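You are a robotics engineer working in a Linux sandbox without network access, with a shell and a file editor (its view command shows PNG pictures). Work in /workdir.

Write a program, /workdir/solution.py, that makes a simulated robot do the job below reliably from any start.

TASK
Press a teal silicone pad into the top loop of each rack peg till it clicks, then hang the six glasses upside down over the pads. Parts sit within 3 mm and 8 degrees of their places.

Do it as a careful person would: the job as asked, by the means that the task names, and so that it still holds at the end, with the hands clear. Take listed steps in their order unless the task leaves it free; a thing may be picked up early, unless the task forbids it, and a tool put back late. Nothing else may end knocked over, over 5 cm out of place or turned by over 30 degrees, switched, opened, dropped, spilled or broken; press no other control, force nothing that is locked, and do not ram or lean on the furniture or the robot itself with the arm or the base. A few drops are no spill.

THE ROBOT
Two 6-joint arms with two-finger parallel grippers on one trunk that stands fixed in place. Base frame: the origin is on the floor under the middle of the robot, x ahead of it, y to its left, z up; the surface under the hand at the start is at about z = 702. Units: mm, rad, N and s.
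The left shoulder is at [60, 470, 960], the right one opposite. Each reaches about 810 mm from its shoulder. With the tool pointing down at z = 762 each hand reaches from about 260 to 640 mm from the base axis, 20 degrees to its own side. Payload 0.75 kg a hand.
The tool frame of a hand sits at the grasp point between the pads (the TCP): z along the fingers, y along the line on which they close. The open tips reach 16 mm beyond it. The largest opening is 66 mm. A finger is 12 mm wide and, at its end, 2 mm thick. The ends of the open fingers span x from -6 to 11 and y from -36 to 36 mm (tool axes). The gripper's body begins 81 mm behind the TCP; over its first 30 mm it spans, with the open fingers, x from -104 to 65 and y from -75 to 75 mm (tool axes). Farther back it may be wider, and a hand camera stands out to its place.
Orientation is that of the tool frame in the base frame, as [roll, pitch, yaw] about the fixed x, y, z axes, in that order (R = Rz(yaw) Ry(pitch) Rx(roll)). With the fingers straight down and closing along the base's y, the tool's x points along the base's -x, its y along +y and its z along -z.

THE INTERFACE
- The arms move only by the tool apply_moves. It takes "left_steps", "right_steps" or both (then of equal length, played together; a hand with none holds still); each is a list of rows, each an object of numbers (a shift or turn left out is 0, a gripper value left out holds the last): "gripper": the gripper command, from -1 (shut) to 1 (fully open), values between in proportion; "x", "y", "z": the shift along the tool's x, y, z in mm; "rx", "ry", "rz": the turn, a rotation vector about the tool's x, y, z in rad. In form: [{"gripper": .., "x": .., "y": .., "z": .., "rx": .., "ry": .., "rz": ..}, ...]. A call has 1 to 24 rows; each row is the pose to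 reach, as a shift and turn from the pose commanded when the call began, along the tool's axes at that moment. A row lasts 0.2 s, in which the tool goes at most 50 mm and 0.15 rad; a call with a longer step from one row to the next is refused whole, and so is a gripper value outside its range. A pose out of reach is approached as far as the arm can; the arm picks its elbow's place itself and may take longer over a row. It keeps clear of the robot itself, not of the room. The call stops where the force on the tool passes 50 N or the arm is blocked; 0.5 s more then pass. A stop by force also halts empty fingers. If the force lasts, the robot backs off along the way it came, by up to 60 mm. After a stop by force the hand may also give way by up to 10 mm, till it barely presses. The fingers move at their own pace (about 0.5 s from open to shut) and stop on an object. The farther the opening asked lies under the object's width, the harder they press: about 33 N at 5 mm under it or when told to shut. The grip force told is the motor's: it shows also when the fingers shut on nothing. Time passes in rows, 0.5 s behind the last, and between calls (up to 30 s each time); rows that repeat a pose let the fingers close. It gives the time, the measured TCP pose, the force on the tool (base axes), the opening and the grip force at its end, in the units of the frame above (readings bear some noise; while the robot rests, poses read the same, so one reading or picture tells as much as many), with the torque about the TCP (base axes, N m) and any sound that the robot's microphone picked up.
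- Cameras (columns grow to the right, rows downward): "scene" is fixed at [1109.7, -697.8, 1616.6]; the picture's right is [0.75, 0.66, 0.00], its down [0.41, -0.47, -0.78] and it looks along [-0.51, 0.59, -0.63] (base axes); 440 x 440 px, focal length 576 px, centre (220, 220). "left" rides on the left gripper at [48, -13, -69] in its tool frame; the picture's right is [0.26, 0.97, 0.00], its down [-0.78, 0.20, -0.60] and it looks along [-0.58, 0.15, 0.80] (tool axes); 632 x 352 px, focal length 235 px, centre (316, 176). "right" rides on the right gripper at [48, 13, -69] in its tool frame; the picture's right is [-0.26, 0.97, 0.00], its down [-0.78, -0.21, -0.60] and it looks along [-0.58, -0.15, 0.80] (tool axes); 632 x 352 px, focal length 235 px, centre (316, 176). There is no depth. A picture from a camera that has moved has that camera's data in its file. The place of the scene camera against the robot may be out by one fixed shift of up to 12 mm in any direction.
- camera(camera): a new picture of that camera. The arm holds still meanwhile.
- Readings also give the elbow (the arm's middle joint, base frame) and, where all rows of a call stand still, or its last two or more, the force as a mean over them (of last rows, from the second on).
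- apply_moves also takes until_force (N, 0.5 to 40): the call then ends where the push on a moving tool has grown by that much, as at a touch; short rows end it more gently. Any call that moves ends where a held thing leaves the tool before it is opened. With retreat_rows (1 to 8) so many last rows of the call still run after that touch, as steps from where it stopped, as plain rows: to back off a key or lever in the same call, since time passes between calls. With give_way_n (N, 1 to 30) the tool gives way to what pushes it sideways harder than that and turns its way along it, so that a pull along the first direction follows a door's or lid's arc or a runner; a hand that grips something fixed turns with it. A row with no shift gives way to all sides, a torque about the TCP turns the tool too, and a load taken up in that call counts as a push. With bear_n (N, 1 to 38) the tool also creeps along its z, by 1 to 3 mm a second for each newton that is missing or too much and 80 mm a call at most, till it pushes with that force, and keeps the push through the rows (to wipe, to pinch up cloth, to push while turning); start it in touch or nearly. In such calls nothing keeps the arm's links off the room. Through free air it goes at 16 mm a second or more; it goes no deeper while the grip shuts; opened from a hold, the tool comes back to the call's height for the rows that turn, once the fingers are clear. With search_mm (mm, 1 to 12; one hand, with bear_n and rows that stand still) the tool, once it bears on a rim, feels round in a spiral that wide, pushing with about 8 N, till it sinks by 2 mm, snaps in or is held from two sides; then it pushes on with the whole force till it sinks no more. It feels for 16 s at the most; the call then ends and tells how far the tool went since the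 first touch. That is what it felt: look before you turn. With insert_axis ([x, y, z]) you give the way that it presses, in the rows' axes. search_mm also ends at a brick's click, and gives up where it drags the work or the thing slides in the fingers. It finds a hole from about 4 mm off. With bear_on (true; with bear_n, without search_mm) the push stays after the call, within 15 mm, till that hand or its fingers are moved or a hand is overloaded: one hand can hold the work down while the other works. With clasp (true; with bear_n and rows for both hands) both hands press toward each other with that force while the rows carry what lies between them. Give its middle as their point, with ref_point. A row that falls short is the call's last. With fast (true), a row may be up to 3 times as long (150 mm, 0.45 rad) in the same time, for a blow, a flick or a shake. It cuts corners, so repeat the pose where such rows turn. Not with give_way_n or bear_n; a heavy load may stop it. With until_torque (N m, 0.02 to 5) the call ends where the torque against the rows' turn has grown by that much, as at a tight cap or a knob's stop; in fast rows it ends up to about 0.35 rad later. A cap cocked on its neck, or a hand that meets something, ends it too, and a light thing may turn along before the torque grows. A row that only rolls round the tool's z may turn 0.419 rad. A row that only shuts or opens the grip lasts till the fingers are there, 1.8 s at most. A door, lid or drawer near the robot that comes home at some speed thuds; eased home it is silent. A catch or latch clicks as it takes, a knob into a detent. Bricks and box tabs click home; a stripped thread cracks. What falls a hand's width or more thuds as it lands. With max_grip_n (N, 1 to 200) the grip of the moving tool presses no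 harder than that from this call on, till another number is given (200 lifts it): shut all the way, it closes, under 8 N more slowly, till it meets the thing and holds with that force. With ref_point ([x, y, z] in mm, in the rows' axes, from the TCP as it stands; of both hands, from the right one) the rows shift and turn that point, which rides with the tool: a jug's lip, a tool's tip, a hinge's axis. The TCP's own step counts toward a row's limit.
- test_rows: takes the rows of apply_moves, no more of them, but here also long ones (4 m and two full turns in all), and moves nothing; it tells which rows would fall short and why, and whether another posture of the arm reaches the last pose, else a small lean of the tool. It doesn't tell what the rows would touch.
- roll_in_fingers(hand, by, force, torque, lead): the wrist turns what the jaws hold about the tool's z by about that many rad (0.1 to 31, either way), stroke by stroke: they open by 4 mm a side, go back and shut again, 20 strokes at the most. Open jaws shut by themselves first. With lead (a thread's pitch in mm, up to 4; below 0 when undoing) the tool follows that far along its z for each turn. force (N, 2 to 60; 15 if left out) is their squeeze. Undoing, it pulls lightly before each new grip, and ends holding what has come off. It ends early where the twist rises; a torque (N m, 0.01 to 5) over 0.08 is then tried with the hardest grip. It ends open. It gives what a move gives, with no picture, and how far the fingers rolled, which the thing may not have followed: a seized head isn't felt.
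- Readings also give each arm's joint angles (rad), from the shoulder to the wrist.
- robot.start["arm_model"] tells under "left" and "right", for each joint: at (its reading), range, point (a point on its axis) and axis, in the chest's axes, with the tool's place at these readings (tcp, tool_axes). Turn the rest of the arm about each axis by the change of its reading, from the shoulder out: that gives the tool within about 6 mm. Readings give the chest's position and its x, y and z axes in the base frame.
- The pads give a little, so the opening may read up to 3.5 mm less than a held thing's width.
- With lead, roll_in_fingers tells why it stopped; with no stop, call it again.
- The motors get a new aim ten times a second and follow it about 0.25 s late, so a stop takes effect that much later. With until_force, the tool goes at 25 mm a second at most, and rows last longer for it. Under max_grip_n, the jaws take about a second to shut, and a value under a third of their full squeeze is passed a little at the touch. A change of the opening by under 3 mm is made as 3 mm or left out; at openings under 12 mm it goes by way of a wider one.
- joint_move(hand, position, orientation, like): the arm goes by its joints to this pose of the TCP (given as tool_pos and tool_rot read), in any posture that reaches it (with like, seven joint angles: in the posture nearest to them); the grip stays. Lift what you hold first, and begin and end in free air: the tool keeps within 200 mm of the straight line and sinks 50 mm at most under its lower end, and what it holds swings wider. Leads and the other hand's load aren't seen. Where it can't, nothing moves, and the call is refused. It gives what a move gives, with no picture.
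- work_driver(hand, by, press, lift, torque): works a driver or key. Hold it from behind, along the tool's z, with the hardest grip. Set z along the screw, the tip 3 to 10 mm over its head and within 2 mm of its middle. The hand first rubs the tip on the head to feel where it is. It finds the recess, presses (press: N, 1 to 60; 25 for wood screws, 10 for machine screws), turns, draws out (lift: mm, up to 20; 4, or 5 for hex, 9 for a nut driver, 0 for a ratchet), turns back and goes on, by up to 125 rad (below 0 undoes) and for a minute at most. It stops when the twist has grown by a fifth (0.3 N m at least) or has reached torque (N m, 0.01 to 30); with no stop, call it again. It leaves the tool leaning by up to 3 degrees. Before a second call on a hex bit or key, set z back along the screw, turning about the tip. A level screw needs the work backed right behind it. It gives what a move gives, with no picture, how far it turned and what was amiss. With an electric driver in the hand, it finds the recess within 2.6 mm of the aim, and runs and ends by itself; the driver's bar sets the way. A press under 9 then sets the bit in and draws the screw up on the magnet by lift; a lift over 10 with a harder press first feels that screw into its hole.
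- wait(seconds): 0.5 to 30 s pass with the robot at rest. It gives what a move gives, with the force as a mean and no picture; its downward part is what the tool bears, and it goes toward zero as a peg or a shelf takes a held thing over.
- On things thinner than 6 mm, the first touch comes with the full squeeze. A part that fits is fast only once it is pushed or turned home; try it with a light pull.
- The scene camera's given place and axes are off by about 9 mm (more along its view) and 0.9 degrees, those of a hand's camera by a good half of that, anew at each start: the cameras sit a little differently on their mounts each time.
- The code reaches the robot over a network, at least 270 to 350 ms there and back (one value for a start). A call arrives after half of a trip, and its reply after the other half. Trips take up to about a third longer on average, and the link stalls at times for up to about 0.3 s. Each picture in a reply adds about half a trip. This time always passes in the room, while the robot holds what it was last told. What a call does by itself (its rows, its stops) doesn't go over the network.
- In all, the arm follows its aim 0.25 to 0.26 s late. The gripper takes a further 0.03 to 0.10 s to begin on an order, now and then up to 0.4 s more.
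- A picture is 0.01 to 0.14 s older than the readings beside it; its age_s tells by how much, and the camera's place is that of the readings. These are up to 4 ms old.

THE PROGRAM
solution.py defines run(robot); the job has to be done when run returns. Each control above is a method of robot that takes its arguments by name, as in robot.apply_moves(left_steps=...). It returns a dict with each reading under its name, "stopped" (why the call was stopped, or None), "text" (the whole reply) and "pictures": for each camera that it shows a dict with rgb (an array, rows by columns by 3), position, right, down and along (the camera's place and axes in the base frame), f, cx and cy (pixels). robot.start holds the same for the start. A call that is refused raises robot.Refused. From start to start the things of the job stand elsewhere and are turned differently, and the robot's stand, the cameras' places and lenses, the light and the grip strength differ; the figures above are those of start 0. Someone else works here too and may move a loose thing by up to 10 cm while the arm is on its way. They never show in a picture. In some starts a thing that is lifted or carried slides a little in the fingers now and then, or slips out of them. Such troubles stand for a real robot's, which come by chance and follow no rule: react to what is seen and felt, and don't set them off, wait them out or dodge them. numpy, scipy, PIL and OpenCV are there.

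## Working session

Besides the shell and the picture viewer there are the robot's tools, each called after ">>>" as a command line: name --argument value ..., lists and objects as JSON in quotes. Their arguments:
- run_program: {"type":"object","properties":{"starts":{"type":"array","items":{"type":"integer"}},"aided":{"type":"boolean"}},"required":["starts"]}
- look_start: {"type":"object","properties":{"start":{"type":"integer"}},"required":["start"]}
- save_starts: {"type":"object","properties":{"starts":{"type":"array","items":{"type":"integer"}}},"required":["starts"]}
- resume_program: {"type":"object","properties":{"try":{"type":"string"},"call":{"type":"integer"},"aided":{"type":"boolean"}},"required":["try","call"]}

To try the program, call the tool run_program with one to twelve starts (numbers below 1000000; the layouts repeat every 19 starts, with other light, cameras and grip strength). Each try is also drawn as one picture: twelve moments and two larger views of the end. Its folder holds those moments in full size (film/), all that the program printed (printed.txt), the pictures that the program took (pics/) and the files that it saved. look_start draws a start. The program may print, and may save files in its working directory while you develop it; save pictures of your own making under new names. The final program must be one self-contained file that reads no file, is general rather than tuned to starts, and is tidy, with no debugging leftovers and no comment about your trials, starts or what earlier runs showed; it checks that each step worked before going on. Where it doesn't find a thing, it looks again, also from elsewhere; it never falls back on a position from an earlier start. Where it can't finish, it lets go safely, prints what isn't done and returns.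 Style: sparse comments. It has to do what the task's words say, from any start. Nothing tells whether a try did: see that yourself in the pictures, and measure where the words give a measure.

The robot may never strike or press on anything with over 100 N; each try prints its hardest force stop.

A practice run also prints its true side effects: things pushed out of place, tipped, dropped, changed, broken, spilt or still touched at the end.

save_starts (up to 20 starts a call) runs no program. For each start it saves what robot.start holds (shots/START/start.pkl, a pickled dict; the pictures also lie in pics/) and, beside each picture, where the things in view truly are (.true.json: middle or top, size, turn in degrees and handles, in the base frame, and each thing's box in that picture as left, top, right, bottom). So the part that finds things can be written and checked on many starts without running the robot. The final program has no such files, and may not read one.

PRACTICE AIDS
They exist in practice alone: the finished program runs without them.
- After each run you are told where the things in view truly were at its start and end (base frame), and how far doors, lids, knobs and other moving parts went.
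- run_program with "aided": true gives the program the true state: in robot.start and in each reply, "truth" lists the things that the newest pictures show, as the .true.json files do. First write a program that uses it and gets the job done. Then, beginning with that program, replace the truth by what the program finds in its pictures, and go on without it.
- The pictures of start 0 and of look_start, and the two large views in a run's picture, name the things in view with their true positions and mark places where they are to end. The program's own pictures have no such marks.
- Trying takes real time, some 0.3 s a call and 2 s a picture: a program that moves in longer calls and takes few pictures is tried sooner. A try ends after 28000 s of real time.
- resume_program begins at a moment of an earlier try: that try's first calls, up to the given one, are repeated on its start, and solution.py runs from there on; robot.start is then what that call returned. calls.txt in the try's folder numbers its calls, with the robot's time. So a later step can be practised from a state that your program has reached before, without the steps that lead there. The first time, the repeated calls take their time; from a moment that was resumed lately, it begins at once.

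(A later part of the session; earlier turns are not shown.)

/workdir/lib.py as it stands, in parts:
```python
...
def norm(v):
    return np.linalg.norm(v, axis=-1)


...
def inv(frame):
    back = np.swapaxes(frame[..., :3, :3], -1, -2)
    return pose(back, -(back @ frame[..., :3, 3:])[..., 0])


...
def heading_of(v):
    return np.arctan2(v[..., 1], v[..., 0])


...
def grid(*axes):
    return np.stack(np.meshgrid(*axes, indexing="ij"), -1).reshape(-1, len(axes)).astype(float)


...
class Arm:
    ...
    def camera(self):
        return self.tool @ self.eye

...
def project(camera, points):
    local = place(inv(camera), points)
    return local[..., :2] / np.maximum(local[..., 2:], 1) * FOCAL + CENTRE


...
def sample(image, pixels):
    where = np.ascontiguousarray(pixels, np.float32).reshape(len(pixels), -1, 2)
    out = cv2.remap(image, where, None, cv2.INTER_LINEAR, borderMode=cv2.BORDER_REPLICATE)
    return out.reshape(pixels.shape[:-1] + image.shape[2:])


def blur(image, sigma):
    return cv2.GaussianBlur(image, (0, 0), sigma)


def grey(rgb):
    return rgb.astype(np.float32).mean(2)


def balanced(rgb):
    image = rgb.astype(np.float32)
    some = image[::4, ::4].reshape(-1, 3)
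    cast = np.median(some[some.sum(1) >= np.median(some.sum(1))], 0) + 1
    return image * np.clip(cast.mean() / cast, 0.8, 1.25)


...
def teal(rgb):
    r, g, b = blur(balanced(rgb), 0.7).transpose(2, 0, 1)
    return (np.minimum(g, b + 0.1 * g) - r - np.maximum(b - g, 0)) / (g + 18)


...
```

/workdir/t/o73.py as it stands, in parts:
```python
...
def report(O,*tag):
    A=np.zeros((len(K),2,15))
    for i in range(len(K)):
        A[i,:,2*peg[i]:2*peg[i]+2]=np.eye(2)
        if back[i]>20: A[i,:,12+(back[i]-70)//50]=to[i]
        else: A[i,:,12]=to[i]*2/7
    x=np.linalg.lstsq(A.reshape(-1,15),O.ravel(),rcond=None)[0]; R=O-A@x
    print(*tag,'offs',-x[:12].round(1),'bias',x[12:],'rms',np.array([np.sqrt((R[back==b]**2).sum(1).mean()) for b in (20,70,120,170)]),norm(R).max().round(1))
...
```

```bash
cd /workdir && cat src/f_glass.py src/j_slide.py; cat t/o73.py t/e49.py
```

```text
# ---- Glasses: the origin is the middle of the foot, z points to the mouth

GLASS_HEIGHT, GLASS_RIM, GLASS_BASE = 104.0, 40.3, 11.0
LYING = 86.5 * DEG


def wall_radius(height):
    return 34.2 + 0.067 * height


def line_field(image, sigma):
    """Rows that give, times (1, cos 2a, sin 2a), how clearly a dark line with its normal at angle a passes a pixel."""
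    soft = blur(np.log(image + 12), sigma)
    xx, xy, yy = (cv2.Sobel(soft, cv2.CV_32F, i, 2 - i) * sigma ** 2 / 4 for i in (2, 1, 0))
    return np.dstack([xx + yy, xx - yy, 2 * xy]) / (2 * np.sqrt(xx ** 2 + 2 * xy ** 2 + yy ** 2) + 0.03)[..., None]


def rim_votes(view, corner, shape, step, radius):
    """For a level grid of places: how well a rim there shows in this view, and how much of it isn't hidden."""
    local = inv(view.camera) @ np.c_[[0, step, 0, 0], [step, 0, 0, 0], np.r_[corner, 1]]
    warp = np.c_[FOCAL * np.eye(3)[:, :2], np.r_[CENTRE, 1]] @ local[:3]
    flat, shown = (cv2.warpPerspective(image, warp, shape[::-1], flags=cv2.INTER_LINEAR | cv2.WARP_INVERSE_MAP)
                   for image in (grey(view.rgb), np.float32(~view.hidden)))
    rows, columns = np.ogrid[:shape[0], :shape[1]]
    x, y, height = (view.camera[:3, 3] - corner) / step
    shown *= (np.hypot(rows - x, columns - y) < 1.6 * height) & (warp[2, 0] * columns + warp[2, 1] * rows > -warp[2, 2])
    shown = cv2.erode(shown, np.ones((5, 5)))
    field = line_field(flat, 1.5 / step) * shown[..., None]
    rows, columns = np.mgrid[-1:1:(2 * int(radius / step) + 5) * 1j, -1:1:(2 * int(radius / step) + 5) * 1j]
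    band = np.maximum(1 - np.abs(np.hypot(rows, columns) * (len(rows) // 2) - radius / step), 0)
    band, angle = band / band.sum(), 2 * np.arctan2(rows, columns)
    votes = sum(cv2.filter2D(field[..., i], -1, band * wave) for i, wave in enumerate((1, np.cos(angle), np.sin(angle))))
    return votes, cv2.filter2D(shown, -1, band)


def spot_glasses(views, low, high, table, size, step=1.5, slack=3.0):
    """Feet of upright glasses between two corners on the table, with their scores, the clearest first."""
    corner, shape = np.r_[low[:2], table + size * (GLASS_HEIGHT - 1)], tuple(np.int32(np.subtract(high, low)[:2] / step))
    votes, shown = 0, 0.3
    for view in views:
        more, seen = rim_votes(view, corner, shape, step, size * GLASS_RIM)
        votes = votes + seen * cv2.dilate(more, np.ones((2 * int(slack / step) + 1,) * 2))
        shown = shown + seen ** 2
    score = blur(votes / shown, 0.5 + slack / step / 2)
    peaks = np.argwhere((score == ndimage.maximum_filter(score, int(100 / step))) & (score > 0.15))
    found = [(np.r_[corner[:2] + step * peak, table], score[tuple(peak)]) for peak in peaks]
    return sorted(found, key=lambda f: -f[1])


def edge_field(rgb):
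    """Rows that give, times (cos 2a, sin 2a), how clearly an edge with its normal at angle a passes a pixel."""
    soft = blur(np.log(grey(rgb) + 12), 0.7)
    x, y = (cv2.Scharr(soft, cv2.CV_32F, i, 1 - i) / 32 for i in (1, 0))
    return np.dstack([x * x - y * y, 2 * x * y]) / (blur(x * x + y * y, 1.2) + 0.02 ** 2)[..., None]


def glass_lines(eye):
    """Rows of point, tangent and weight: the star under the foot, the foot's edge and the outline as seen from eye."""
    def wall(angles, heights):
        return np.c_[np.cos(angles) * wall_radius(heights), np.sin(angles) * wall_radius(heights), heights]

    rows = [np.c_[ring(r, 3.5, 2 * r), ring(1, 0, 2 * r), [0.5] * (2 * r)] for r in (5, 8, 11, 14, 18)]
    rows.append(np.c_[ring(34.75, 5.25, 120), np.cross(Z, ring(1, 0, 120)), np.ones(120)])
    half = np.arccos(np.clip(wall_radius(eye[2]) / norm(eye[:2]), -1, 1))
    if half > 0.4:
        angles = heading_of(eye) + np.linspace(-half, half, 30)
        rim = wall(angles, np.full(30, GLASS_HEIGHT))
        rows.append(np.c_[rim, unit(np.cross(Z, rim)), np.ones(30)])
        for side in (wall(angle, np.linspace(12, 100, 20)) for angle in angles[[0, -1]]):
            rows.append(np.c_[side, unit(np.gradient(side, axis=0)), np.full(20, 0.7)])
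    return np.vstack(rows)


def fit_glass(views, guess, spread, size, pivot=0.0):
    """Fits a glass that is seen from its foot's side, and may have tilted about a point so far up its axis.
    Returns its pose and how well its lines show."""
    def posed(steps):
        return guess @ shift(pivot * Z) @ twist(steps) @ shift(-pivot * Z)

    def score(steps, sigma):
        total, shown = -0.5 * norm(steps / spread) ** 2, 20
        for camera, edges, lines in seen:
            pixels, normals = across(inv(posed(steps)) @ camera, size * lines[:, :3], lines[:, 3:6])
            field, (x, y) = sample(blur(edges, sigma), pixels), np.moveaxis(normals, -1, 0)
            weights = in_view(pixels) * lines[:, 6]
            total = total + ((field[..., 0] * (x * x - y * y) + field[..., 1] * 2 * x * y) * weights).sum(1)
            shown = shown + weights.sum(1)
        return total, shown

    seen = [(v.camera, edge_field(v.rgb), glass_lines(place(inv(guess), v.camera[:3, 3]) / size)) for v in views]
    step = search([lambda d, s=s: score(d, s)[0] for s in (3, 2.5, 2, 1.5, 1.2, 1, 1, 1)], spread, 400)
    return posed(step), np.divide(*score(step[None], 1))[0]


def fit_hung_glass(view, guess, size):
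    rough, _ = fit_glass([view], guess, (0.001, 0.001, 0.001, 9, 9, 0.1), size)
    fits = [fit_glass([view], first, (0.008, 0.008, 0.001, 2, 2, 1), size)
            for first in (guess, shift(-1.5 * Z) @ rough, shift(2 * Z) @ rough)]
    return max(fits, key=lambda fit: fit[1])


def fit_tilted_glass(view, guess, size):
    """Fits a glass that hangs with its foot tipped outward, as after a fall onto its peg."""
    fits = []
    for tilt in grid([-0.25, 0, 0.25], [0.3, 0.5], [0], [0], [0], [47]):
        glass, _ = fit_glass([view], guess @ twist(tilt) @ shift(-52 * Z), (0.05, 0.05, 0.001, 3, 3, 1.5), size, 52)
        glass, quality = fit_glass([view], glass, (0.02, 0.02, 0.001, 1.5, 1.5, 1), size, 52)
        fits.append((glass, quality * (angle_between(glass[:3, 2], -Z) < 44 * DEG)))
    return max(fits, key=lambda fit: fit[1])


def pad_under(view, glass, size):
    """The way from a glass's axis to the pad that shows through its foot, or None."""
    camera, colour = inv(glass) @ view.camera, teal(view.rgb)
    foot = project(camera, np.vstack([ring(r, 10.2, 3 * r) for r in range(2, 29, 2)]))
    low, high = np.percentile(sample(colour, foot[None]), (20, 88))
    colour = blur(np.float32(np.clip(4 * (colour - low) / max(high - low, 0.12) - 2, -1, 1)), 1)
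    offsets = grid(np.arange(-14, 14, 0.35), np.arange(-14, 14, 0.35), [0])
    rings = size * np.vstack([ring(r, 10.2, 40) for r in range(14, 20)])
    inner, outer = np.split(project(camera, offsets[:, None] + rings), 2, 1)
    shown = in_view(inner) & in_view(outer)
    score = ((sample(colour, inner) - sample(colour, outer)) * shown).sum(1) / (2 * shown.sum(1) + 10)
    LOG('   under', score.max()) if score.max() < 0.5 else 0
    return glass[:3, :3] @ offsets[score > 0.95 * score.max()].mean(0) if score.max() > 0.3 else None


def grain(view):
    """Near 1 where the picture shows a fine colourless pattern such as a glass's, near -1 elsewhere."""
    corners = cv2.cornerMinEigenVal(blur(np.log(grey(view.rgb) + 25), 0.7), 3)
    rough, colour = blur(np.sqrt(np.maximum(corners, 1e-9)), 1), blur(balanced(view.rgb), 2)
    level = 2 * np.log(rough / np.hypot(np.percentile(rough[~view.hidden], 40), 0.012))
    return np.float32(np.clip(np.minimum(level, 3 - 20 * np.ptp(colour, 2) / (colour.max(2) + 20)), -1, 1) * ~view.hidden)


def tipped_glass(spot, heading, tilt, size):
    """A glass that touches the table, with its middle over a spot."""
    half = size * GLASS_HEIGHT / 2
    middle = spot + np.multiply.outer(half * np.abs(np.cos(tilt)) + size * wall_radius(0) * np.sin(tilt), Z)
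    return shift(middle) @ turn(2, heading) @ turn(1, tilt) @ shift(-half * Z)


def spot_grainy(views, table):
    """Spots on the table over which all views show a fine pattern, the clearest first."""
    spots, total, shown = grid(np.arange(190, 830, 10), np.arange(-500, 750, 10), [table]), 0, 10
    for view in views:
        pixels = project(view.camera, spots[:, None] + np.vstack([ring(15, 60, 4), ring(30, 38, 12)]))
        near = norm((spots - view.camera[:3, 3])[:, None, :2]) < 330
        weights = in_view(pixels) * near * sample(np.float32(~view.hidden), pixels)
        total, shown = total + (sample(grain(view), pixels) * weights).sum(1), shown + weights.sum(1)
    score = (total / shown).reshape(64, -1)
    score = np.where(score == ndimage.maximum_filter(score, 11), score, 0).ravel()
    LOG('  grainy', np.c_[spots[:, :2], score][np.argsort(-score)[:(score > 0.1).sum()]].round(2).tolist())
    return spots[np.argsort(-score)[:(score > 0.25).sum()]]


def fit_fallen_glass(view, spot, size):
    """Fits a glass on its side or upside down. Returns its spot, its pose and how well its outline holds the grain."""
    image, outline = grain(view), size * np.vstack([ring(wall_radius(h) + 2, h, 24) for h in (-1, GLASS_HEIGHT + 1)])

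    def contrast(glass):
        hull = cv2.convexHull(np.int32(project(inv(glass) @ view.camera, outline)))
        inside = cv2.fillConvexPoly(np.zeros(image.shape, np.uint8), hull, 1)
        return cv2.mean(image, inside)[0] - cv2.mean(image, cv2.dilate(inside, np.ones((15, 15))) - inside)[0] / 3

    def fit(heading, tilt):
        def posed(steps):
            return tipped_glass(spot + steps * [1, 1, 0], heading + steps[..., 2], tilt, size)

        step = search([lambda steps: np.array([contrast(glass) for glass in posed(steps)])] * 8, (20, 20, 0.5), 250)
        return spot + step * [1, 1, 0], posed(step), contrast(posed(step))

    fits = [fit(heading, LYING) for heading in SPINS[::18]] + [fit(0, np.pi)]
    LOG('  lying', *[np.r_[f[0][:2], heading_of(f[1][:3, 2]) / DEG, f[2]] for f in fits])
    return max(fits, key=lambda f: f[2])
# ---- Sliding the rack by an end of its handle

BAR = np.array([0, -90.0, 198])
BASE = grid([-78, 78], [-122, 0, 122], [0])
NEAR, FAR = turn(2, [0, np.pi])
TRAIL = 220.0
HAUL_REACH, SWING_REACH = 680.0, 708.0


def dragged(rack, *legs):
    """Poses that the rack passes while its handle is led along straight legs; it trails as a cart does."""
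    bar, heading, poses = place(rack, BAR), heading_of(rack[:3, 1]), []
    for stop, count in legs:
        share, back = np.linspace(0, 1, count)[bool(poses):, None], heading_of(bar - stop)
        headings = back + 2 * np.arctan(np.tan((heading - back) / 2) * np.exp(-share * norm(stop - bar) / TRAIL))
        poses.append(pose(turn(2, headings - np.pi / 2), bar + share[..., None] * (stop - bar)) @ shift(-BAR))
        bar, heading = stop, headings[-1]
    return np.swapaxes(np.concatenate(poses), 0, 1)


def plan_slide(cell):
    """A way that brings all pegs within the right arm's reach, over the part of the table next to the robot."""
    rack, shoulder = cell.home, SHOULDER["right"]
    inward, onward, reach, bearing = grid([0, 20, 50, 100], [25, 50], [325, 345, 365], np.arange(30, 61, 3) * DEG).T
    via = place(rack, BAR - np.outer(inward, X) - np.outer(onward, Y))
    goal = np.c_[shoulder[0] + reach * np.cos(bearing), shoulder[1] + reach * np.sin(bearing), via[:, 2]]
    ways = dragged(rack, (via, 4), (goal, 13))
    base = place(ways, BASE).reshape(len(ways), -1, 3)
    before = place(inv(rack), base)
    wrists = place(ways[:, -1], LOOPS * [2.1, 1.3, 1]) - shoulder
    cost = norm(wrists[..., :2]).max(1) + 0.1 * (inward + onward) + 3 * np.maximum(255 - base[..., 0].min(1), 0)
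    cost += 3 * np.maximum(np.minimum(before[..., 0] + 100, -180 - before[..., 1]), 0).max(1)
    for spot in cell.glasses:
        cost += 25 * in_the_way(np.swapaxes(ways, 0, 1), spot, 60)
    return ways[np.argmin(cost)]


def apart(racks, rack):
    step = inv(rack) @ racks
    return np.maximum(norm(step[..., :2, 3]), 95 * np.abs(heading_of(step[..., :3, 0])))


def choose_hold(cell, arm, end, ahead, lifting):
    """A hold on this end of the handle, and how many of the poses ahead the arm can follow with it. For lifting,
    the hand leans to the side, which brings a finger under the handle."""
    roll, lean, flip = grid(np.arange(-45, 46, 5), np.arange(-10, 51, 10), [90, -90]).T * DEG
    bar, points = place(end, cell.size * BAR), cell.obstacles(arm)
    holds = shift(bar) @ turn(1, roll) @ turn(0, np.pi + MIRROR[arm.side] * lean) @ turn(2, flip) @ shift(-Z)
    tools, points = cell.rack @ holds, points[norm(points - place(cell.rack, bar)) > 36]
    beyond = shift(8 * Z + 18 * arm.outward(place(ahead[-1], bar)) if lifting else 0 * Z) @ ahead[:, None] @ holds
    ease = np.minimum(arm.leeway(beyond), arm.leeway(beyond @ shift(-45 * Z)))
    stretch = nearest(place(ahead, bar), SHOULDER[arm.side])[:, None]
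    bearable = stretch < max(stretch[0] + 5, SWING_REACH if end is NEAR else HAUL_REACH)
    runs = np.cumprod((ease > 0.1) & bearable, 0).sum(0)
    room = np.minimum(cell.room(arm, tools, 20, points=points), cell.room(arm, tools @ shift(-45 * Z), 20))
    cost = 8 * lean - 8 * runs + (-60 * np.minimum(np.abs(roll), 0.6) if lifting else 15 * np.abs(roll))
    best = cell.choose(arm, tools, np.where(runs > 1, room, -np.inf), cost, least=6)
    if best is None:
        raise Failed("the rack's handle is out of reach")
    LOG('  hold', arm.side, bar[1], roll[best] / DEG, lean[best] / DEG, flip[best] / DEG, room[best], runs[best], len(ahead), stretch[[0, runs[best] - 1], 0])
    return holds[best], runs[best]


@contextmanager
def holding(cell, arm, end, ahead, lifting=False):
    """Holds an end of the handle meanwhile. Gives the tool's poses for those of the rack, as far as the arm gets."""
    hold, count = choose_hold(cell, arm, end, ahead, lifting)
    cell.travel(arm, cell.rack @ hold @ shift(-45 * Z), width=20)
    grip = cell.sight_rack(arm, arm.look()) @ hold
    try:
        for back in (22, 0):
            arm.line(grip @ shift(-back * Z), speed=40)
            arm.settle(grip @ shift(-back * Z), (3, 1.2, 2))
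        if not 2 < arm.grip(0) < 12:
            raise Failed("the rack's handle wasn't gripped")
        yield ahead[:count] @ hold
    finally:
        cell.estimate.put(arm.tool @ inv(hold))
        cell.estimate.loosen(10)
        arm.relax()
        arm.release(20)
        arm.line(arm.tool @ shift(-45 * Z), speed=60)


def draw_near(cell):
    ahead = cell.way[min(np.argmin(apart(cell.way, cell.rack)), len(cell.way) - 2):]
    with holding(cell, cell.right, NEAR, ahead) as tools:
        for part in np.array_split(tools, -(-len(tools) // 3)) + [tools[-1:]] * 2:
            cell.right.drag(part, 45)


def led_to(rack, end, spot):
    """Poses that the rack passes while this end of its handle goes straight to a spot."""
    return dragged(rack @ end, (spot[None], 3 + int(nearest(place(rack @ end, BAR), spot) / 12)))[0] @ end


def next_haul(cell):
    """The arm, the end and the poses that come next on the way home: the right arm takes the far end as far as it
    can, the left one takes it on, and the near end is swung after it. Each arm moves away from its shoulder."""
    rack, left, right = cell.rack, SHOULDER["left"], SHOULDER["right"]
    near, far = (place(cell.home @ end, BAR + 10 * Y) - 17 * X for end in (NEAR, FAR))
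    swing = led_to(rack, NEAR, near)
    if nearest(place(rack @ FAR, BAR), far) < 45 and apart(cell.home, swing[-1]) < 32:
        return cell.right, NEAR, swing
    if nearest(place(rack @ FAR, BAR), right) > HAUL_REACH - 65:
        return cell.left, FAR, led_to(rack, FAR, far)
    aside = max(nearest(far, right) - HAUL_REACH, 0) * unit((left - far) * [1, 1, 0])
    return cell.right, FAR, led_to(rack, FAR, far + aside)


def haul_home(cell):
    """The leading end is raised, since a rack that scrapes along on all its feet judders, and its glasses wander."""
    arm, end, ahead = next_haul(cell)
    with holding(cell, arm, end, ahead, lifting=True) as tools:
        tools = tools @ inv(tools[0]) @ arm.tool
        try:
            arm.push(tools[0], (4 + 1.6 * len(cell.hung)) * Z, speed=10)
            for tool in [*tools[::2], tools[-1]]:
                arm.heave(shift(9 * Z) @ tool)
        finally:
            raised = (arm.tool - tools[0])[2, 3]
            down = -Z - (arm.tool @ inv(tools[0]) @ ahead[0] @ end)[:3, 1]
            arm.push(shift(raised * down) @ arm.tool, np.zeros(3), speed=8)
            LOG('  down', raised, (arm.tool - tools[0])[2, 3], (arm.tool - tools[-1])[:2, 3])


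def slide(cell, goal, near_enough, move):
    for allowed in near_enough + np.array([0, 0, 0, 0, 4, 8]):
        cell.seek_rack()
        LOG('slide: off', apart(goal, cell.rack), cell.rack[:2, 3], heading_of(cell.rack[:3, 0]) / DEG)
        LOG(OFFS()) if cell.hung else 0
        if apart(goal, cell.rack) < allowed:
            return True
        move(cell)
    raise Failed("the rack doesn't slide to its place")


def bring_rack(cell, failures):
    return slide(cell, cell.way[-1], 15 + 8 * failures, draw_near)


def return_rack(cell, failures):
    empty_hands(cell)
    return cell.way is None or slide(cell, cell.home, 36 + 2 * failures, haul_home)


def clear_way(cell, failures):
    """Sets aside one thing that lies in the rack's way. Tells whether the way is clear."""
    for look_again in (True, False):
        cell.way = plan_slide(cell)
        pads = [i for i, spot in enumerate(cell.pads) if not pad_can_stay(cell.way, spot)]
        glasses = [i for i, spot in enumerate(cell.glasses) if in_the_way(cell.way, spot, 60)]
        LOG('in the way', pads, glasses)
        pads.sort(key=lambda i: norm(cell.pads[i] - SHOULDER["right"]))
        jobs = [(take_glass, i) for i in glasses] + [(take_pad, i) for i in pads]
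        if jobs:
            take, index = jobs[failures % len(jobs)]
            set_aside(cell, take(cell, index))
            return False
        if look_again:
            cell.survey()
    return True
src=open('o72.py').read(); exec(src[:src.index('for k in K:\n')])
def star(view,guess,size,radii,zs,ringw=0):
    lines=np.vstack([np.c_[ring(r,z,4*r),ring(1,0,4*r)] for r,z in zip(radii,zs)]); edges=edge_field(view.rgb)
    def score(steps,sigma):
        pixels,normals=across(inv(guess@twist(steps))@view.camera,size*lines[:,:3],lines[:,3:6])
        field,(x,y)=sample(blur(edges,sigma),pixels),np.moveaxis(normals,-1,0)
        return (field[...,0]*(x*x-y*y)+field[...,1]*2*x*y).mean(1)
    step=search([lambda d,s=s:score(d,s) for s in (2,1.5,1,1,1,1)],(0,0,0,3,3,0),200)
    return guess@twist(step),score(step[None],1)[0]
peg=np.array([k['peg'] for k in K]); back=np.array([k['back'] for k in K])
for k in K: k['v']=View(*k['view'])
to=np.array([unit((k['v'].camera-k['guess'])[:2,3]) for k in K])
def report(O,*tag):
    A=np.zeros((len(K),2,15))
    for i in range(len(K)):
        A[i,:,2*peg[i]:2*peg[i]+2]=np.eye(2)
        if back[i]>20: A[i,:,12+(back[i]-70)//50]=to[i]
        else: A[i,:,12]=to[i]*2/7
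    x=np.linalg.lstsq(A.reshape(-1,15),O.ravel(),rcond=None)[0]; R=O-A@x
    print(*tag,'offs',-x[:12].round(1),'bias',x[12:],'rms',np.array([np.sqrt((R[back==b]**2).sum(1).mean()) for b in (20,70,120,170)]),norm(R).max().round(1))
if __name__=='__main__':
  for radii,zs in (((4,6,8,10,12,14),[3.5]*6),((18,20,22,24,26),[2]*5),(range(4,27,2),[2.5]*12)):
    for k in K: k['seen'],k['q']=star(k['v'],k['guess'],k['size'],radii,zs)
    print(radii,np.percentile([k['q'] for k in K],(0,50,100)))
    for mode,th in ((0,.5),(1,.5),(1,.7)):
        report(np.array([under(k['v'],k['seen'],k['size'],mode,10.2,th)[:2] for k in K]),mode,th)
def _run(robot):
    cell=LOAD(robot,'130_start120',823); _S['W']=np.eye(4)
    cell.estimate.put(pose(turn(2,-5.85*DEG),(599.8,75.8,cell.table))); cell.estimate.loosen(10); cell.at_work='right'
    cell.seek_rack(); OFFS('end',('scene','right'))
    for side in SIDES:
        arm=cell.arms[side]
        for peg in (2,5,4,1,0,3):
            glass=cell.rack@cell.hanging(peg); foot=glass[:3,3]
            for back in (20,70,120,170):
                view=cell.view(arm,foot+150*Z-back*arm.outward(foot),foot-10*Z,roll=0)
                if view is None: continue
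                seen,q=fit_hung_glass(view,glass,cell.size); off=pad_under(view,seen,cell.size)
                KEEP('far',view=view,guess=glass,size=cell.size,peg=peg,back=back,side=side,rack=cell.rack)
                LOG(side,peg,back,(seen-glass)[:3,3],q,None if off is None else -off@cell.rack[:3,:2],[(t['centre'],t['yaw']) for t in things('glass rack')])
    OFFS('end',('scene','right'))
```

```bash
cd /workdir && cat src/h_cell.py src/g_room.py
```

```text
# ---- The work cell: what stands where, and how the arms get about in it

def view_poses(arm, eye, target):
    """Tool poses with the camera at eye and the target in the part of the picture that the fingers leave free."""
    return frame_along(unit(np.subtract(target, eye)), eye) @ turn(2, SPINS) @ turn(0, -0.34) @ inv(arm.eye)


def off_rack(racks, spots):
    """How far spots on the table lie outside the rack's base."""
    return norm(np.maximum(np.abs(place(inv(racks), spots)[..., :2]) - (55, 100), 0)) - 32


def nearest(spots, others):
    """For each spot, the level distance to the nearest of the others."""
    gaps = np.asarray(spots)[..., None, :2] - np.reshape(others, (-1, 3))[:, :2]
    return norm(gaps).min(-1, initial=1e3)


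def opens_up(gaps, path, slope, enough):
    """Whether a gap is wide enough all along a path; it may narrow toward both ends."""
    wanted = np.minimum(gaps[0] + slope * norm(path - path[0]), gaps[-1] + slope * norm(path - path[-1]))
    return (gaps > np.minimum(wanted - 15 * slope, enough)).all()


def balance(arm, path, slack):
    """Turns the wrist along a path, so that the weight of a held glass doesn't swivel it between the fingers."""
    wrists = arm.forward(path) @ shift(-HAND * Z)
    swing = wrists[:, :3, :3] @ unit(np.cross(Y, arm.glass[:3, 2]))
    slope = np.arcsin(swing[:, 2])
    allowed = np.maximum(np.linspace(*np.abs(slope[[0, -1]]), len(path)), slack)
    turns = Rotation.from_rotvec(unit(np.cross(Z, swing)) * (slope - np.clip(slope, -allowed, allowed))[:, None])
    return arm.inverse(pose(turns.as_matrix() @ wrists[:, :3, :3], wrists[:, :3, 3]) @ shift(HAND * Z))


def rest_pose(arm):
    s = MIRROR[arm.side]
    return pose(aim(s * 20 * DEG, 80 * DEG), (330, -s * 380, 1080))


class Cell:
    def __init__(self, robot):
        self.arms = {side: Arm(robot, side) for side in SIDES}
        self.left, self.right = self.arms.values()
        self.estimate = Estimate(self.arms)
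        self.pads, self.glasses, self.fallen = [], [], []
        self.padded, self.hung = set(), {}  # pegs with a pad; pegs with a glass, and by how much it is off
        self.at_work = self.home = self.way = None
        self.regrips, self.random = 0, np.random.default_rng(1)
        self.drift = np.array([1.0, 0.1, 0])  # what makes up for a glass's shift as the fingers let go of it

    rack = property(lambda self: self.estimate.rack)
    table = property(lambda self: self.estimate.table)
    size = property(lambda self: self.estimate.size)

    def seat(self, peg):
        """The middle of a seated pad's top, in the rack's frame."""
        return self.size * (LOOPS[peg] + SEATED * Z)

    def hanging(self, peg):
        return shift(self.seat(peg) + self.size * GLASS_BASE * Z) @ turn(0, np.pi)

    def obstacles(self, arm, but=None):
        pad, glass = pad_points(self.size)[:48:6], self.size * GLASS_POINTS
        fixed = [self.size * RACK_POINTS] + [self.seat(peg) + pad for peg in self.padded]
        fixed += [place(self.hanging(peg), glass) for peg in self.hung if peg != but]
        other = self.left if arm is self.right else self.right
        hand = [hand_corners(other.width)] + ([] if other.glass is None else [place(other.glass, glass)])
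        stays_at = rest_pose(other) if self.at_work == other.side else other.tool
        return np.vstack([place(self.rack, np.vstack(fixed)), place(stays_at, np.vstack(hand))]
                         + [spot + pad for spot in self.pads] + [spot + glass for spot in self.glasses]
                         + [place(lying, glass) for lying in self.fallen])

    def room(self, arm, tools, width=OPEN, points=None):
        """The clearance at each of these poses; minus infinity out of reach."""
        room, reached = np.full(len(tools), -np.inf), arm.leeway(tools) > 0.03
        if reached.any():
            points = self.obstacles(arm) if points is None else points
            room[reached] = clearance(arm, arm.inverse(tools[reached]), points, self.table, width)
        return room

    def choose(self, arm, tools, room, cost=0, least=3, plenty=25):
        """The index of the pose that is clear, easy on the joints and near the arm's posture, or None."""
        turning = np.nan_to_num(np.abs(arm.inverse(tools) - arm.q)[:, 3:].sum(1))
        merit = np.minimum(room, plenty) + 60 * np.minimum(arm.leeway(tools), 0.35) - 1.5 * turning - cost
        return int(np.argmax(np.where(room >= least, merit, -np.inf))) if room.max() >= least else None

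    def choose_low(self, arm, tools, width, cost=0):
        """The best of these poses that can also be come at from straight above, or None."""
        beneath = np.vstack([self.obstacles(arm) - depth * Z for depth in range(0, 151, 30)])
        room = self.room(arm, tools, width, beneath[beneath[:, 2] > self.table])
        best = self.choose(arm, tools, np.minimum(room, self.room(arm, shift(60 * Z) @ tools, width)), cost)
        return None if best is None else tools[best]

    def clear_paths(self, arm, tool, width):
        """Random paths to a pose that keep clear of things, each with a cost that grows with its length and height.
        They get bolder and tighter till some are found."""
        ends, points, random, enough = np.array([arm.tool, tool]), self.obstacles(arm), self.random, 1.0
        outline = np.vstack([hand_corners(OPEN)] + ([] if arm.glass is None else [place(arm.glass, GLASS_POINTS)]))
        for effort in np.linspace(0, 1, 300):
            level, goal = ends[:, 2, 3].min() + random.uniform(0, 400 * effort ** 0.2), arm.inverse(tool)
            if effort > enough or np.isnan(goal).any():
                break
            vias = arm.inverse(shift(np.outer(np.maximum(level - ends[:, 2, 3], 0), Z)) @ ends)
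            vias = np.where(np.isnan(vias), [arm.q, goal], vias)
            vias += effort * random.random() * random.normal([0, -0.4, 0, 0, 0, 0], 0.5, (2, 6))
            first, last = np.clip(vias, LOWEST, HIGHEST)
            ahead = np.clip(random.normal(0.5, effort ** 0.3, 3), 0, 1)[[0, 0, 0, 1, 1, 2]]
            stops = [arm.q, first, first + ahead * (last - first), last, goal]
            path = np.vstack([np.linspace(a, b, 16) for a, b in zip(stops, stops[1:])])
            path = path if arm.glass is None else np.clip(balance(arm, path, 0.1 + effort ** 4), LOWEST, HIGHEST)
            if not np.abs(np.diff(path, axis=0)).max() < 0.45:
                continue
            room, tools = clearance(arm, path, points, self.table, width, arm.glass), arm.forward(path)
            tips, height = place(tools, TIP), place(tools, outline)[..., 2].min(1) - self.table
            if opens_up(room, tips, 0.2, max(33 - 43 * effort, 9)) and opens_up(height, tips[:, :2], 0.5, 130):
                LOG('   detour', effort) if effort > 0.3 and enough == 1 else 0
                enough = min(enough, effort + 0.12)
                yield stride(tools[:-1], tools[1:]) @ (height[1:] + 100), path

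    def travel(self, arm, tool, width=None):
        """Goes to a pose, once the other arm has made way."""
        if self.at_work not in (arm.side, None):
            idle, self.at_work = self.arms[self.at_work], None
            self.travel(idle, rest_pose(idle))
        self.at_work, width = arm.side, width if arm.pad is None and arm.glass is None else None
        paths = sorted(self.clear_paths(arm, tool, max(arm.width, width or 0)), key=lambda found: found[0])
        if not paths:
            raise Failed(f"the {arm.side} arm finds no clear way")
        arm.follow(arm.pace(paths[0][1], 200 if arm.glass is None else 150), width=width)

    def view(self, arm, eye, target, roll=None):
        """A picture of the target from this place, or None where the hand can't go."""
        tools = view_poses(arm, eye, target)
        q = np.nan_to_num(arm.inverse(tools))
        cost = 5 * np.abs(q[:, 3]) + (0 if roll is None else 20 * np.abs(q[:, 5] - roll))
        best = self.choose(arm, tools, self.room(arm, tools), cost, least=20)
        if best is None:
            return None
        self.travel(arm, tools[best], width=OPEN)
        return arm.look()

    def view_down(self, target, height):
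        arm = self.left if target[1] > 0 else self.right
        out = (target - SHOULDER[arm.side]) * [1, 1, 0]
        return self.view(arm, target - unit(out) * max(norm(out) - 470, 0) + height * Z, target)

    def sight_rack(self, arm, view, slid=3.0):
        """Updates the estimate. Returns the rack's pose, as this very picture has it if it shows enough."""
        self.estimate.loosen(slid)
        sighting = self.estimate.sight(arm, view.rgb, 60 if self.hung else 27)
        if sighting is None:
            return self.rack
        self.estimate.absorb([sighting])
        return arm.camera @ inv(scaled(sighting[2], self.size))

    def find_rack_by_pads(self, view):
        """Hung glasses hide the rack's wires, but the pads show through them."""
        unseen = np.pad(view.hidden[9:-9, 9:-9], 9, constant_values=True)
        sure = np.float32(teal(view.rgb) > 0.15) * ~unseen
        likely = np.where(unseen, np.float32(0.15), sure)
        inner, outer = (np.vstack([self.seat(peg) + ring(radius, 0, 8) for peg in self.padded]) for radius in (10, 24))

        def score(racks, sigma):
            cameras = inv(racks) @ view.camera
            return (sample(blur(likely, sigma), project(cameras, inner))
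                    - sample(blur(sure, sigma), project(cameras, outer))).mean(1)

        span = 144 if self.right.glass is None else 48
        steps = grid([0], [0], np.arange(-60, 61, 6) * DEG, *[np.arange(-span, span + 1, 8)] * 2, [0])
        rough = self.rack @ twist(steps[np.argmax(score(self.rack @ twist(steps), 5) - 2e-4 * norm(steps))])
        step = search([lambda d, s=s: score(rough @ twist(d), s) for s in (5, 4, 3, 3)], (0, 0, 0.04, 4, 4, 0))
        rack = rough @ twist(step)
        LOG('  by pads', untwist(inv(self.rack) @ rack) * [57, 57, 57, 1, 1, 1], score(rack[None], 2))
        KEEP('bypads', view=view, rack=rack, size=self.size)
        if score(rack[None], 2)[0] < 0.45:
            return False
        self.estimate.put(rack)
        self.sight_rack(self.right, view)
        return True

    def seek_rack(self):
        by_pads = len(self.padded) == 6
        for eye in ((-130, -90, 430), (-230, -130, 426), (-160, -250, 446), (-200, 0, 400))[not by_pads:]:
            middle, up = self.rack[:3, 3], 20 if by_pads and self.right.glass is None else 100
            view = self.view(self.right, np.maximum(middle + eye, (280, -400, 0)), middle + up * Z, roll=0)
            if view and (self.find_rack_by_pads(view) if by_pads else self.estimate.find_rack(self.right, view.rgb)):
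                TRUE('glass rack', self.rack[:3, 3] + 114.5 * Z)
                return
        raise Failed("the rack wasn't found")

    def fit_camera(self, arm):
        best = 0
        for x, y in ((330, 330), (400, 470), (300, 200)):
            spot = np.array([x, -MIRROR[arm.side] * y, 1000])
            arm.swing(pose(aim(heading_of(spot - SHOULDER[arm.side]), 115 * DEG), spot))
            widths, pictures = zip(*[(arm.grip(width), arm.look().rgb) for width in (26, 46, OPEN)])
            eye, quality = fit_eye(arm.side, pictures, widths)
            LOG('eye', arm.side, untwist(inv(nominal_eye(arm.side)) @ eye) * [1000, 1000, 1000, 1, 1, 1], quality)
            if quality > best:
                best, arm.eye, self.estimate.eyes[arm.side] = quality, eye, eye
            if best > 0.7:
                break
        arm.swing(rest_pose(arm))

    def calibrate(self):
        """Looks at the rack from many postures, which fixes its pose and the arms' errors. Returns the views."""
        estimate, sightings, views = self.estimate, [], []
        for arm in self.arms.values():
            self.fit_camera(arm)
        self.seek_rack()
        prior = estimate.mean.copy(), estimate.cov + np.diag(np.r_[100, 100, 0, 1, np.zeros(37)] ** 2)
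        for arm in (self.right, self.left):
            for bearing, away, up, roll in ((0, 260, 400, 0), (-35, 230, 330, 0), (-10, 260, 290, 0),
                                            (0, 130, 400, 1.5), (40, 260, 400, 1.5), (-30, 200, 400, 2.8),
                                            (30, 230, 370, -1.5), (0, 150, 400, -2.8)):
                middle = self.rack[:3, 3]
                way = heading_of(SHOULDER[arm.side] - middle) + MIRROR[arm.side] * bearing * DEG
                view = self.view(arm, middle + [away * np.cos(way), away * np.sin(way), up], middle + 100 * Z, roll)
                sighting = view and estimate.sight(arm, view.rgb, 50)
                if sighting:
                    sightings.append(sighting)
                    views.append((arm, arm.q, view))
                    estimate.absorb(sightings, prior)
            if sum(sighting[0] == arm.side for sighting in sightings) < 3:
                raise Failed(f"the {arm.side} camera doesn't make out the rack")
        LOG('rack', estimate.mean[:3], estimate.mean[3] / DEG, self.size * 100, 'zero', estimate.mean[5:11] / DEG, estimate.mean[23:29] / DEG)
        return [view._replace(camera=arm.forward(q) @ arm.eye) for arm, q, view in views]

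    def spot_loose_pads(self, views):
        seats, spots, found = place(self.rack, [self.seat(peg) for peg in range(6)]), [], []
        for view in views:
            eye = view.camera[:3, 3]
            spots += [spot for spot, share in spot_pads(view, self.table, self.size) if 0.45 < share < 1.35
                      and all(norm(np.cross(seats[peg] - eye, unit(spot - eye))) > 25 for peg in self.padded)]
        spots = np.reshape(spots, (-1, 3))
        while len(spots):
            gaps = norm(spots[:, None] - spots)
            gaps = gaps[np.argmax((gaps < 12).sum(1))]
            found.append(np.median(spots[gaps < 12], 0))
            spots = spots[gaps > 28]
        return found

    def spot_loose_glasses(self, views):
        found = spot_glasses(views, (200, -500), (900, 750), self.table, self.size)
        return [spot for spot, score in found if score > 0.32 and off_rack(self.rack, spot) > 22]

    def fallen_glasses(self, views):
        """Looks closely at grainy spots that nothing accounts for. Gives the poses of glasses that lie still there."""
        for spot in spot_grainy(views, self.table):
            if nearest(spot, self.glasses) < 55 or off_rack(self.rack, spot) < 25:
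                continue
            for _ in range(20):
                before, view = spot, self.view_down(spot + 40 * Z, 230)
                spot, glass, quality = fit_fallen_glass(view, spot, self.size) if view else (spot, None, 0)
                if quality < 0.5 or norm(spot - before) < 4:
                    break
            if quality > 0.55 and nearest(spot, self.glasses) > 65:
                yield glass

    def survey(self, views=(), near=(300, 0, 0)):
        """Looks over the table from more and more places, till all loose pads and glasses are found."""
        views, wanted = list(views), (6 - len(self.padded), 6 - len(self.hung))
        targets = grid([270, 450, 650], [-430, -230, -30, 130, 320, 510], [self.table + 50])
        targets = targets[np.argsort(nearest(targets, near))]
        for group in [[]] + np.array_split(targets, 6):
            views += filter(None, [self.view_down(target, 340) for target in group])
            pads, glasses = self.spot_loose_pads(views), self.spot_loose_glasses(views) if views else []
            if len(pads) >= wanted[0] and len(glasses) >= wanted[1]:
                break
        self.pads, self.glasses = pads[:wanted[0]], glasses[:wanted[1]]
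        self.fallen = list(itertools.islice(self.fallen_glasses(views), wanted[1] - len(self.glasses)))
        LOG('survey', len(views), 'pads', np.reshape(pads, (-1, 3))[:, :2].round().tolist(), 'glasses', np.reshape(glasses, (-1, 3))[:, :2].round().tolist())
# ---- Keeping clear of things

HAND_BOXES = np.array([[[-21, -75, -108], [21, 75, -78]], [[-35, -35, -230], [35, 35, -100]],
                       [[20, -24, -88], [62, 24, -68]], [[-107, -22, -140], [-35, 22, -87]]], float)
PLATFORM_FRONT, PLATFORM_TOP = 182.0, 835.0
RACK_POINTS = np.vstack([WIRES[:, :3], grid([-88, 88], np.arange(-105, 106, 15), [15]),
                         grid(np.arange(-70, 71, 14), [-128, 128], [15])]
                        + [handle(np.arange(-120, 121, 6)) + (x, 0, 1.5) for x in (-5.5, 5.5)])
GLASS_POINTS = np.vstack([ring(wall_radius(h), h, 24) for h in (30, 55, 80, 104)] + [ring(28, 0, 12), ring(34.7, 5, 60)])


def hand_corners(width):
    """The last four are the fingertips."""
    fingers = [grid([-2 - 0.362 * t, 7.8 + 0.203 * t], np.multiply([-1, 1], width / 2 + 2 + 0.437 * t), [16 - t])
               for t in (55, 0)]
    return np.vstack([grid(*box.T) for box in HAND_BOXES] + fingers)


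def hand_distance(local, width):
    """Roughly how far points, given in the tool's frame, lie from the hand."""
    x, y, t = local[..., 0], np.abs(local[..., 1]) - width / 2, 16 - local[..., 2]
    nearest = np.maximum.reduce([x - 7.8 - 0.203 * t, -2 - 0.362 * t - x, 0.101 * t - y, y - 2 - 0.45 * t,
                                 -t, t - 95, np.abs(x) - 26, y - 30])
    for low, high in HAND_BOXES:
        out = np.maximum(low - local, local - high)
        nearest = np.minimum(nearest, np.maximum(np.maximum(out[..., 0], out[..., 1]), out[..., 2]))
    return nearest


def clearance(arm, qs, points, table, width=OPEN, glass=None):
    """The least distance of hand, forearm and held glass from the points, the table and the robot's platform."""
    elbow, wrist, tool = (arm.mount @ frame for frame in links(arm.side, qs + arm.zero))
    body = place(tool, hand_corners(width))
    if glass is not None:
        body = np.hstack([place(tool @ glass, GLASS_POINTS[::3]), body])
    least = np.minimum(body[:, :-4, 2].min(1) - table,
                       np.maximum(body[..., 0] - PLATFORM_FRONT, body[..., 2] - PLATFORM_TOP).min(1))
    base = body - SHOULDER[arm.side]
    least = np.minimum(least, np.maximum(norm(base[..., :2]) - 80, base[..., 2] - 50).min(1))
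    points = points[cKDTree(place(tool, -130 * Z)).query(points)[0] < 300]
    if len(points):
        least = np.minimum(least, hand_distance(place(inv(tool), points), width).min(1))
        local = place(inv(wrist), points)
        local[..., 2] -= np.clip(local[..., 2], -FOREARM, 0)
        least = np.minimum(least, norm(local).min(1) - 38)
        if glass is not None:
            local = place(inv(tool @ glass), points)
            least = np.minimum(least, np.maximum(norm(local[..., :2]) - 42, np.abs(local[..., 2] - 52) - 52).min(1))
    return least
```

```bash
cd /workdir/t && cat > o76.py <<'EOF'
from o73 import *
def far_edge(image,camera,radius,rounding,depth,span,band,size):
    angles=np.linspace(-span,span,40); eye=camera[:3,3]
    radii=radius+rounding*(np.hypot(1,np.cos(angles)*(norm(eye[:2])+radius)/eye[2])-1)
    angles=angles+heading_of(-eye)
    arcs=size*np.vstack([np.c_[(radii+d)*np.cos(angles),(radii+d)*np.sin(angles),np.full(40,depth)] for d in band*np.array([-1,-.5,.5,1])])
    offsets=grid(np.arange(-12,12,0.3),np.arange(-12,12,0.3),[0])
    inner,outer=np.split(sample(image,project(camera,offsets[:,None]+arcs)),2,1)
    score=np.clip(inner-outer,-.5,.5).mean(1)
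    return offsets[score>0.95*score.max()].mean(0),score.max()
G=[]
for k in K:
    k['cam']=inv(k['guess'])@k['v'].camera
    G.append(far_edge(np.float32(-np.log(grey(k['v'].rgb)+12)),k['cam'],34.75,5,5.25,1.2,1.5,k['size']))
for depth,span in ((7.5,1.7),(7.0,1.7),(6.5,1.7)):
    P=[far_edge(teal(k['v'].rgb)*(blur(balanced(k['v'].rgb),.7)[...,1]+18)/150,k['cam'],16.6,0,depth,span,2,k['size']) for k in K]
    O=np.array([(k['guess'][:3,:3]@(p[0]-g[0]))[:2] for k,p,g in zip(K,P,G)])
    report(O,depth,span,np.percentile([p[1] for p in P],(0,50)))
    if depth==7:
        for k,p,g,o in zip(K,P,G,O):
            if k['back']>100: print(k['side'],k['peg'],k['back'],-o.round(1),round(float(g[1]),2),round(float(p[1]),2),g[0][:2].round(1))
EOF
timeout 500 python o76.py
```

```text
7.5 1.7 [0.26 0.32] offs [-0.1 -0.4  0.6 -1.  -0.2 -1.  -4.1 -0.6  0.3 -0.3  0.9 -0.4] bias [ 0.3  -0.57 -1.27] rms [ nan 1.43 0.38 0.34] 3.7
7.0 1.7 [0.26 0.32] offs [-0.1 -0.4  0.5 -1.  -0.2 -1.  -4.1 -0.6  0.2 -0.3  0.9 -0.3] bias [ 0.6  -0.12 -0.67] rms [ nan 1.43 0.37 0.35] 3.7
left 2 120 [-0.1 -1. ] 0.5 0.33 [0.3 0.5]
left 2 170 [-0.6 -0.8] 0.5 0.31 [0.1 0.7]
left 5 120 [ 1.2 -0.5] 0.49 0.26 [0.7 0.7]
left 5 170 [0.8 0.1] 0.49 0.27 [0.  0.1]
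left 4 120 [-0.4 -0.4] 0.49 0.29 [-1.2  0.8]
left 4 170 [-0.9  0.1] 0.49 0.29 [-2.1  0.1]
left 1 120 [ 0.7 -1.1] 0.5 0.32 [0.4 0.9]
left 1 170 [-0.  -0.7] 0.5 0.29 [0.2 0.5]
left 0 120 [-0.1 -0.3] 0.5 0.32 [-0.5  0.2]
left 0 170 [-0.7 -0.1] 0.5 0.29 [-1.2  0.1]
left 3 120 [-4.1 -0.4] 0.46 0.31 [-5.4  1.4]
left 3 170 [-4.5 -0.1] 0.49 0.32 [-6.2  1. ]
right 2 120 [-0.3 -1.1] 0.5 0.38 [-0.8  1.3]
right 2 170 [-0.8 -1.2] 0.49 0.28 [-1.2  2.2]
right 5 120 [ 0.5 -0.5] 0.4 0.36 [-0.6  1.4]
right 5 170 [ 0.5 -0.4] 0.46 0.28 [-0.8  2.1]
right 4 120 [-0.6 -0.2] 0.49 0.4 [-2.4  1.2]
right 4 170 [-0.8 -0.6] 0.47 0.31 [-2.   1.6]
right 1 120 [ 0.4 -1. ] 0.5 0.36 [-0.9  1.8]
right 1 170 [-0.1 -1.5] 0.5 0.28 [-0.9  1.8]
right 3 120 [-4.2 -0.9] 0.49 0.41 [-6.6  1.8]
right 3 170 [-4.3 -1.5] 0.49 0.32 [-6.4  2.5]
6.5 1.7 [0.26 0.32] offs [-0.1 -0.3  0.5 -1.  -0.2 -1.  -4.1 -0.6  0.2 -0.3  0.9 -0.3] bias [ 0.92  0.34 -0.06] rms [ nan 1.43 0.35 0.34] 3.7/workdir/t/o73.py:20: RuntimeWarning: Mean of empty slice.
  print(*tag,'offs',-x[:12].round(1),'bias',x[12:],'rms',np.array([np.sqrt((R[back==b]**2).sum(1).mean()) for b in (20,70,120,170)]),norm(R).max().round(1))
numpy/_core/_methods.py:144: RuntimeWarning: invalid value encountered in scalar divide
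  ret = ret.dtype.type(ret / rcount)
```

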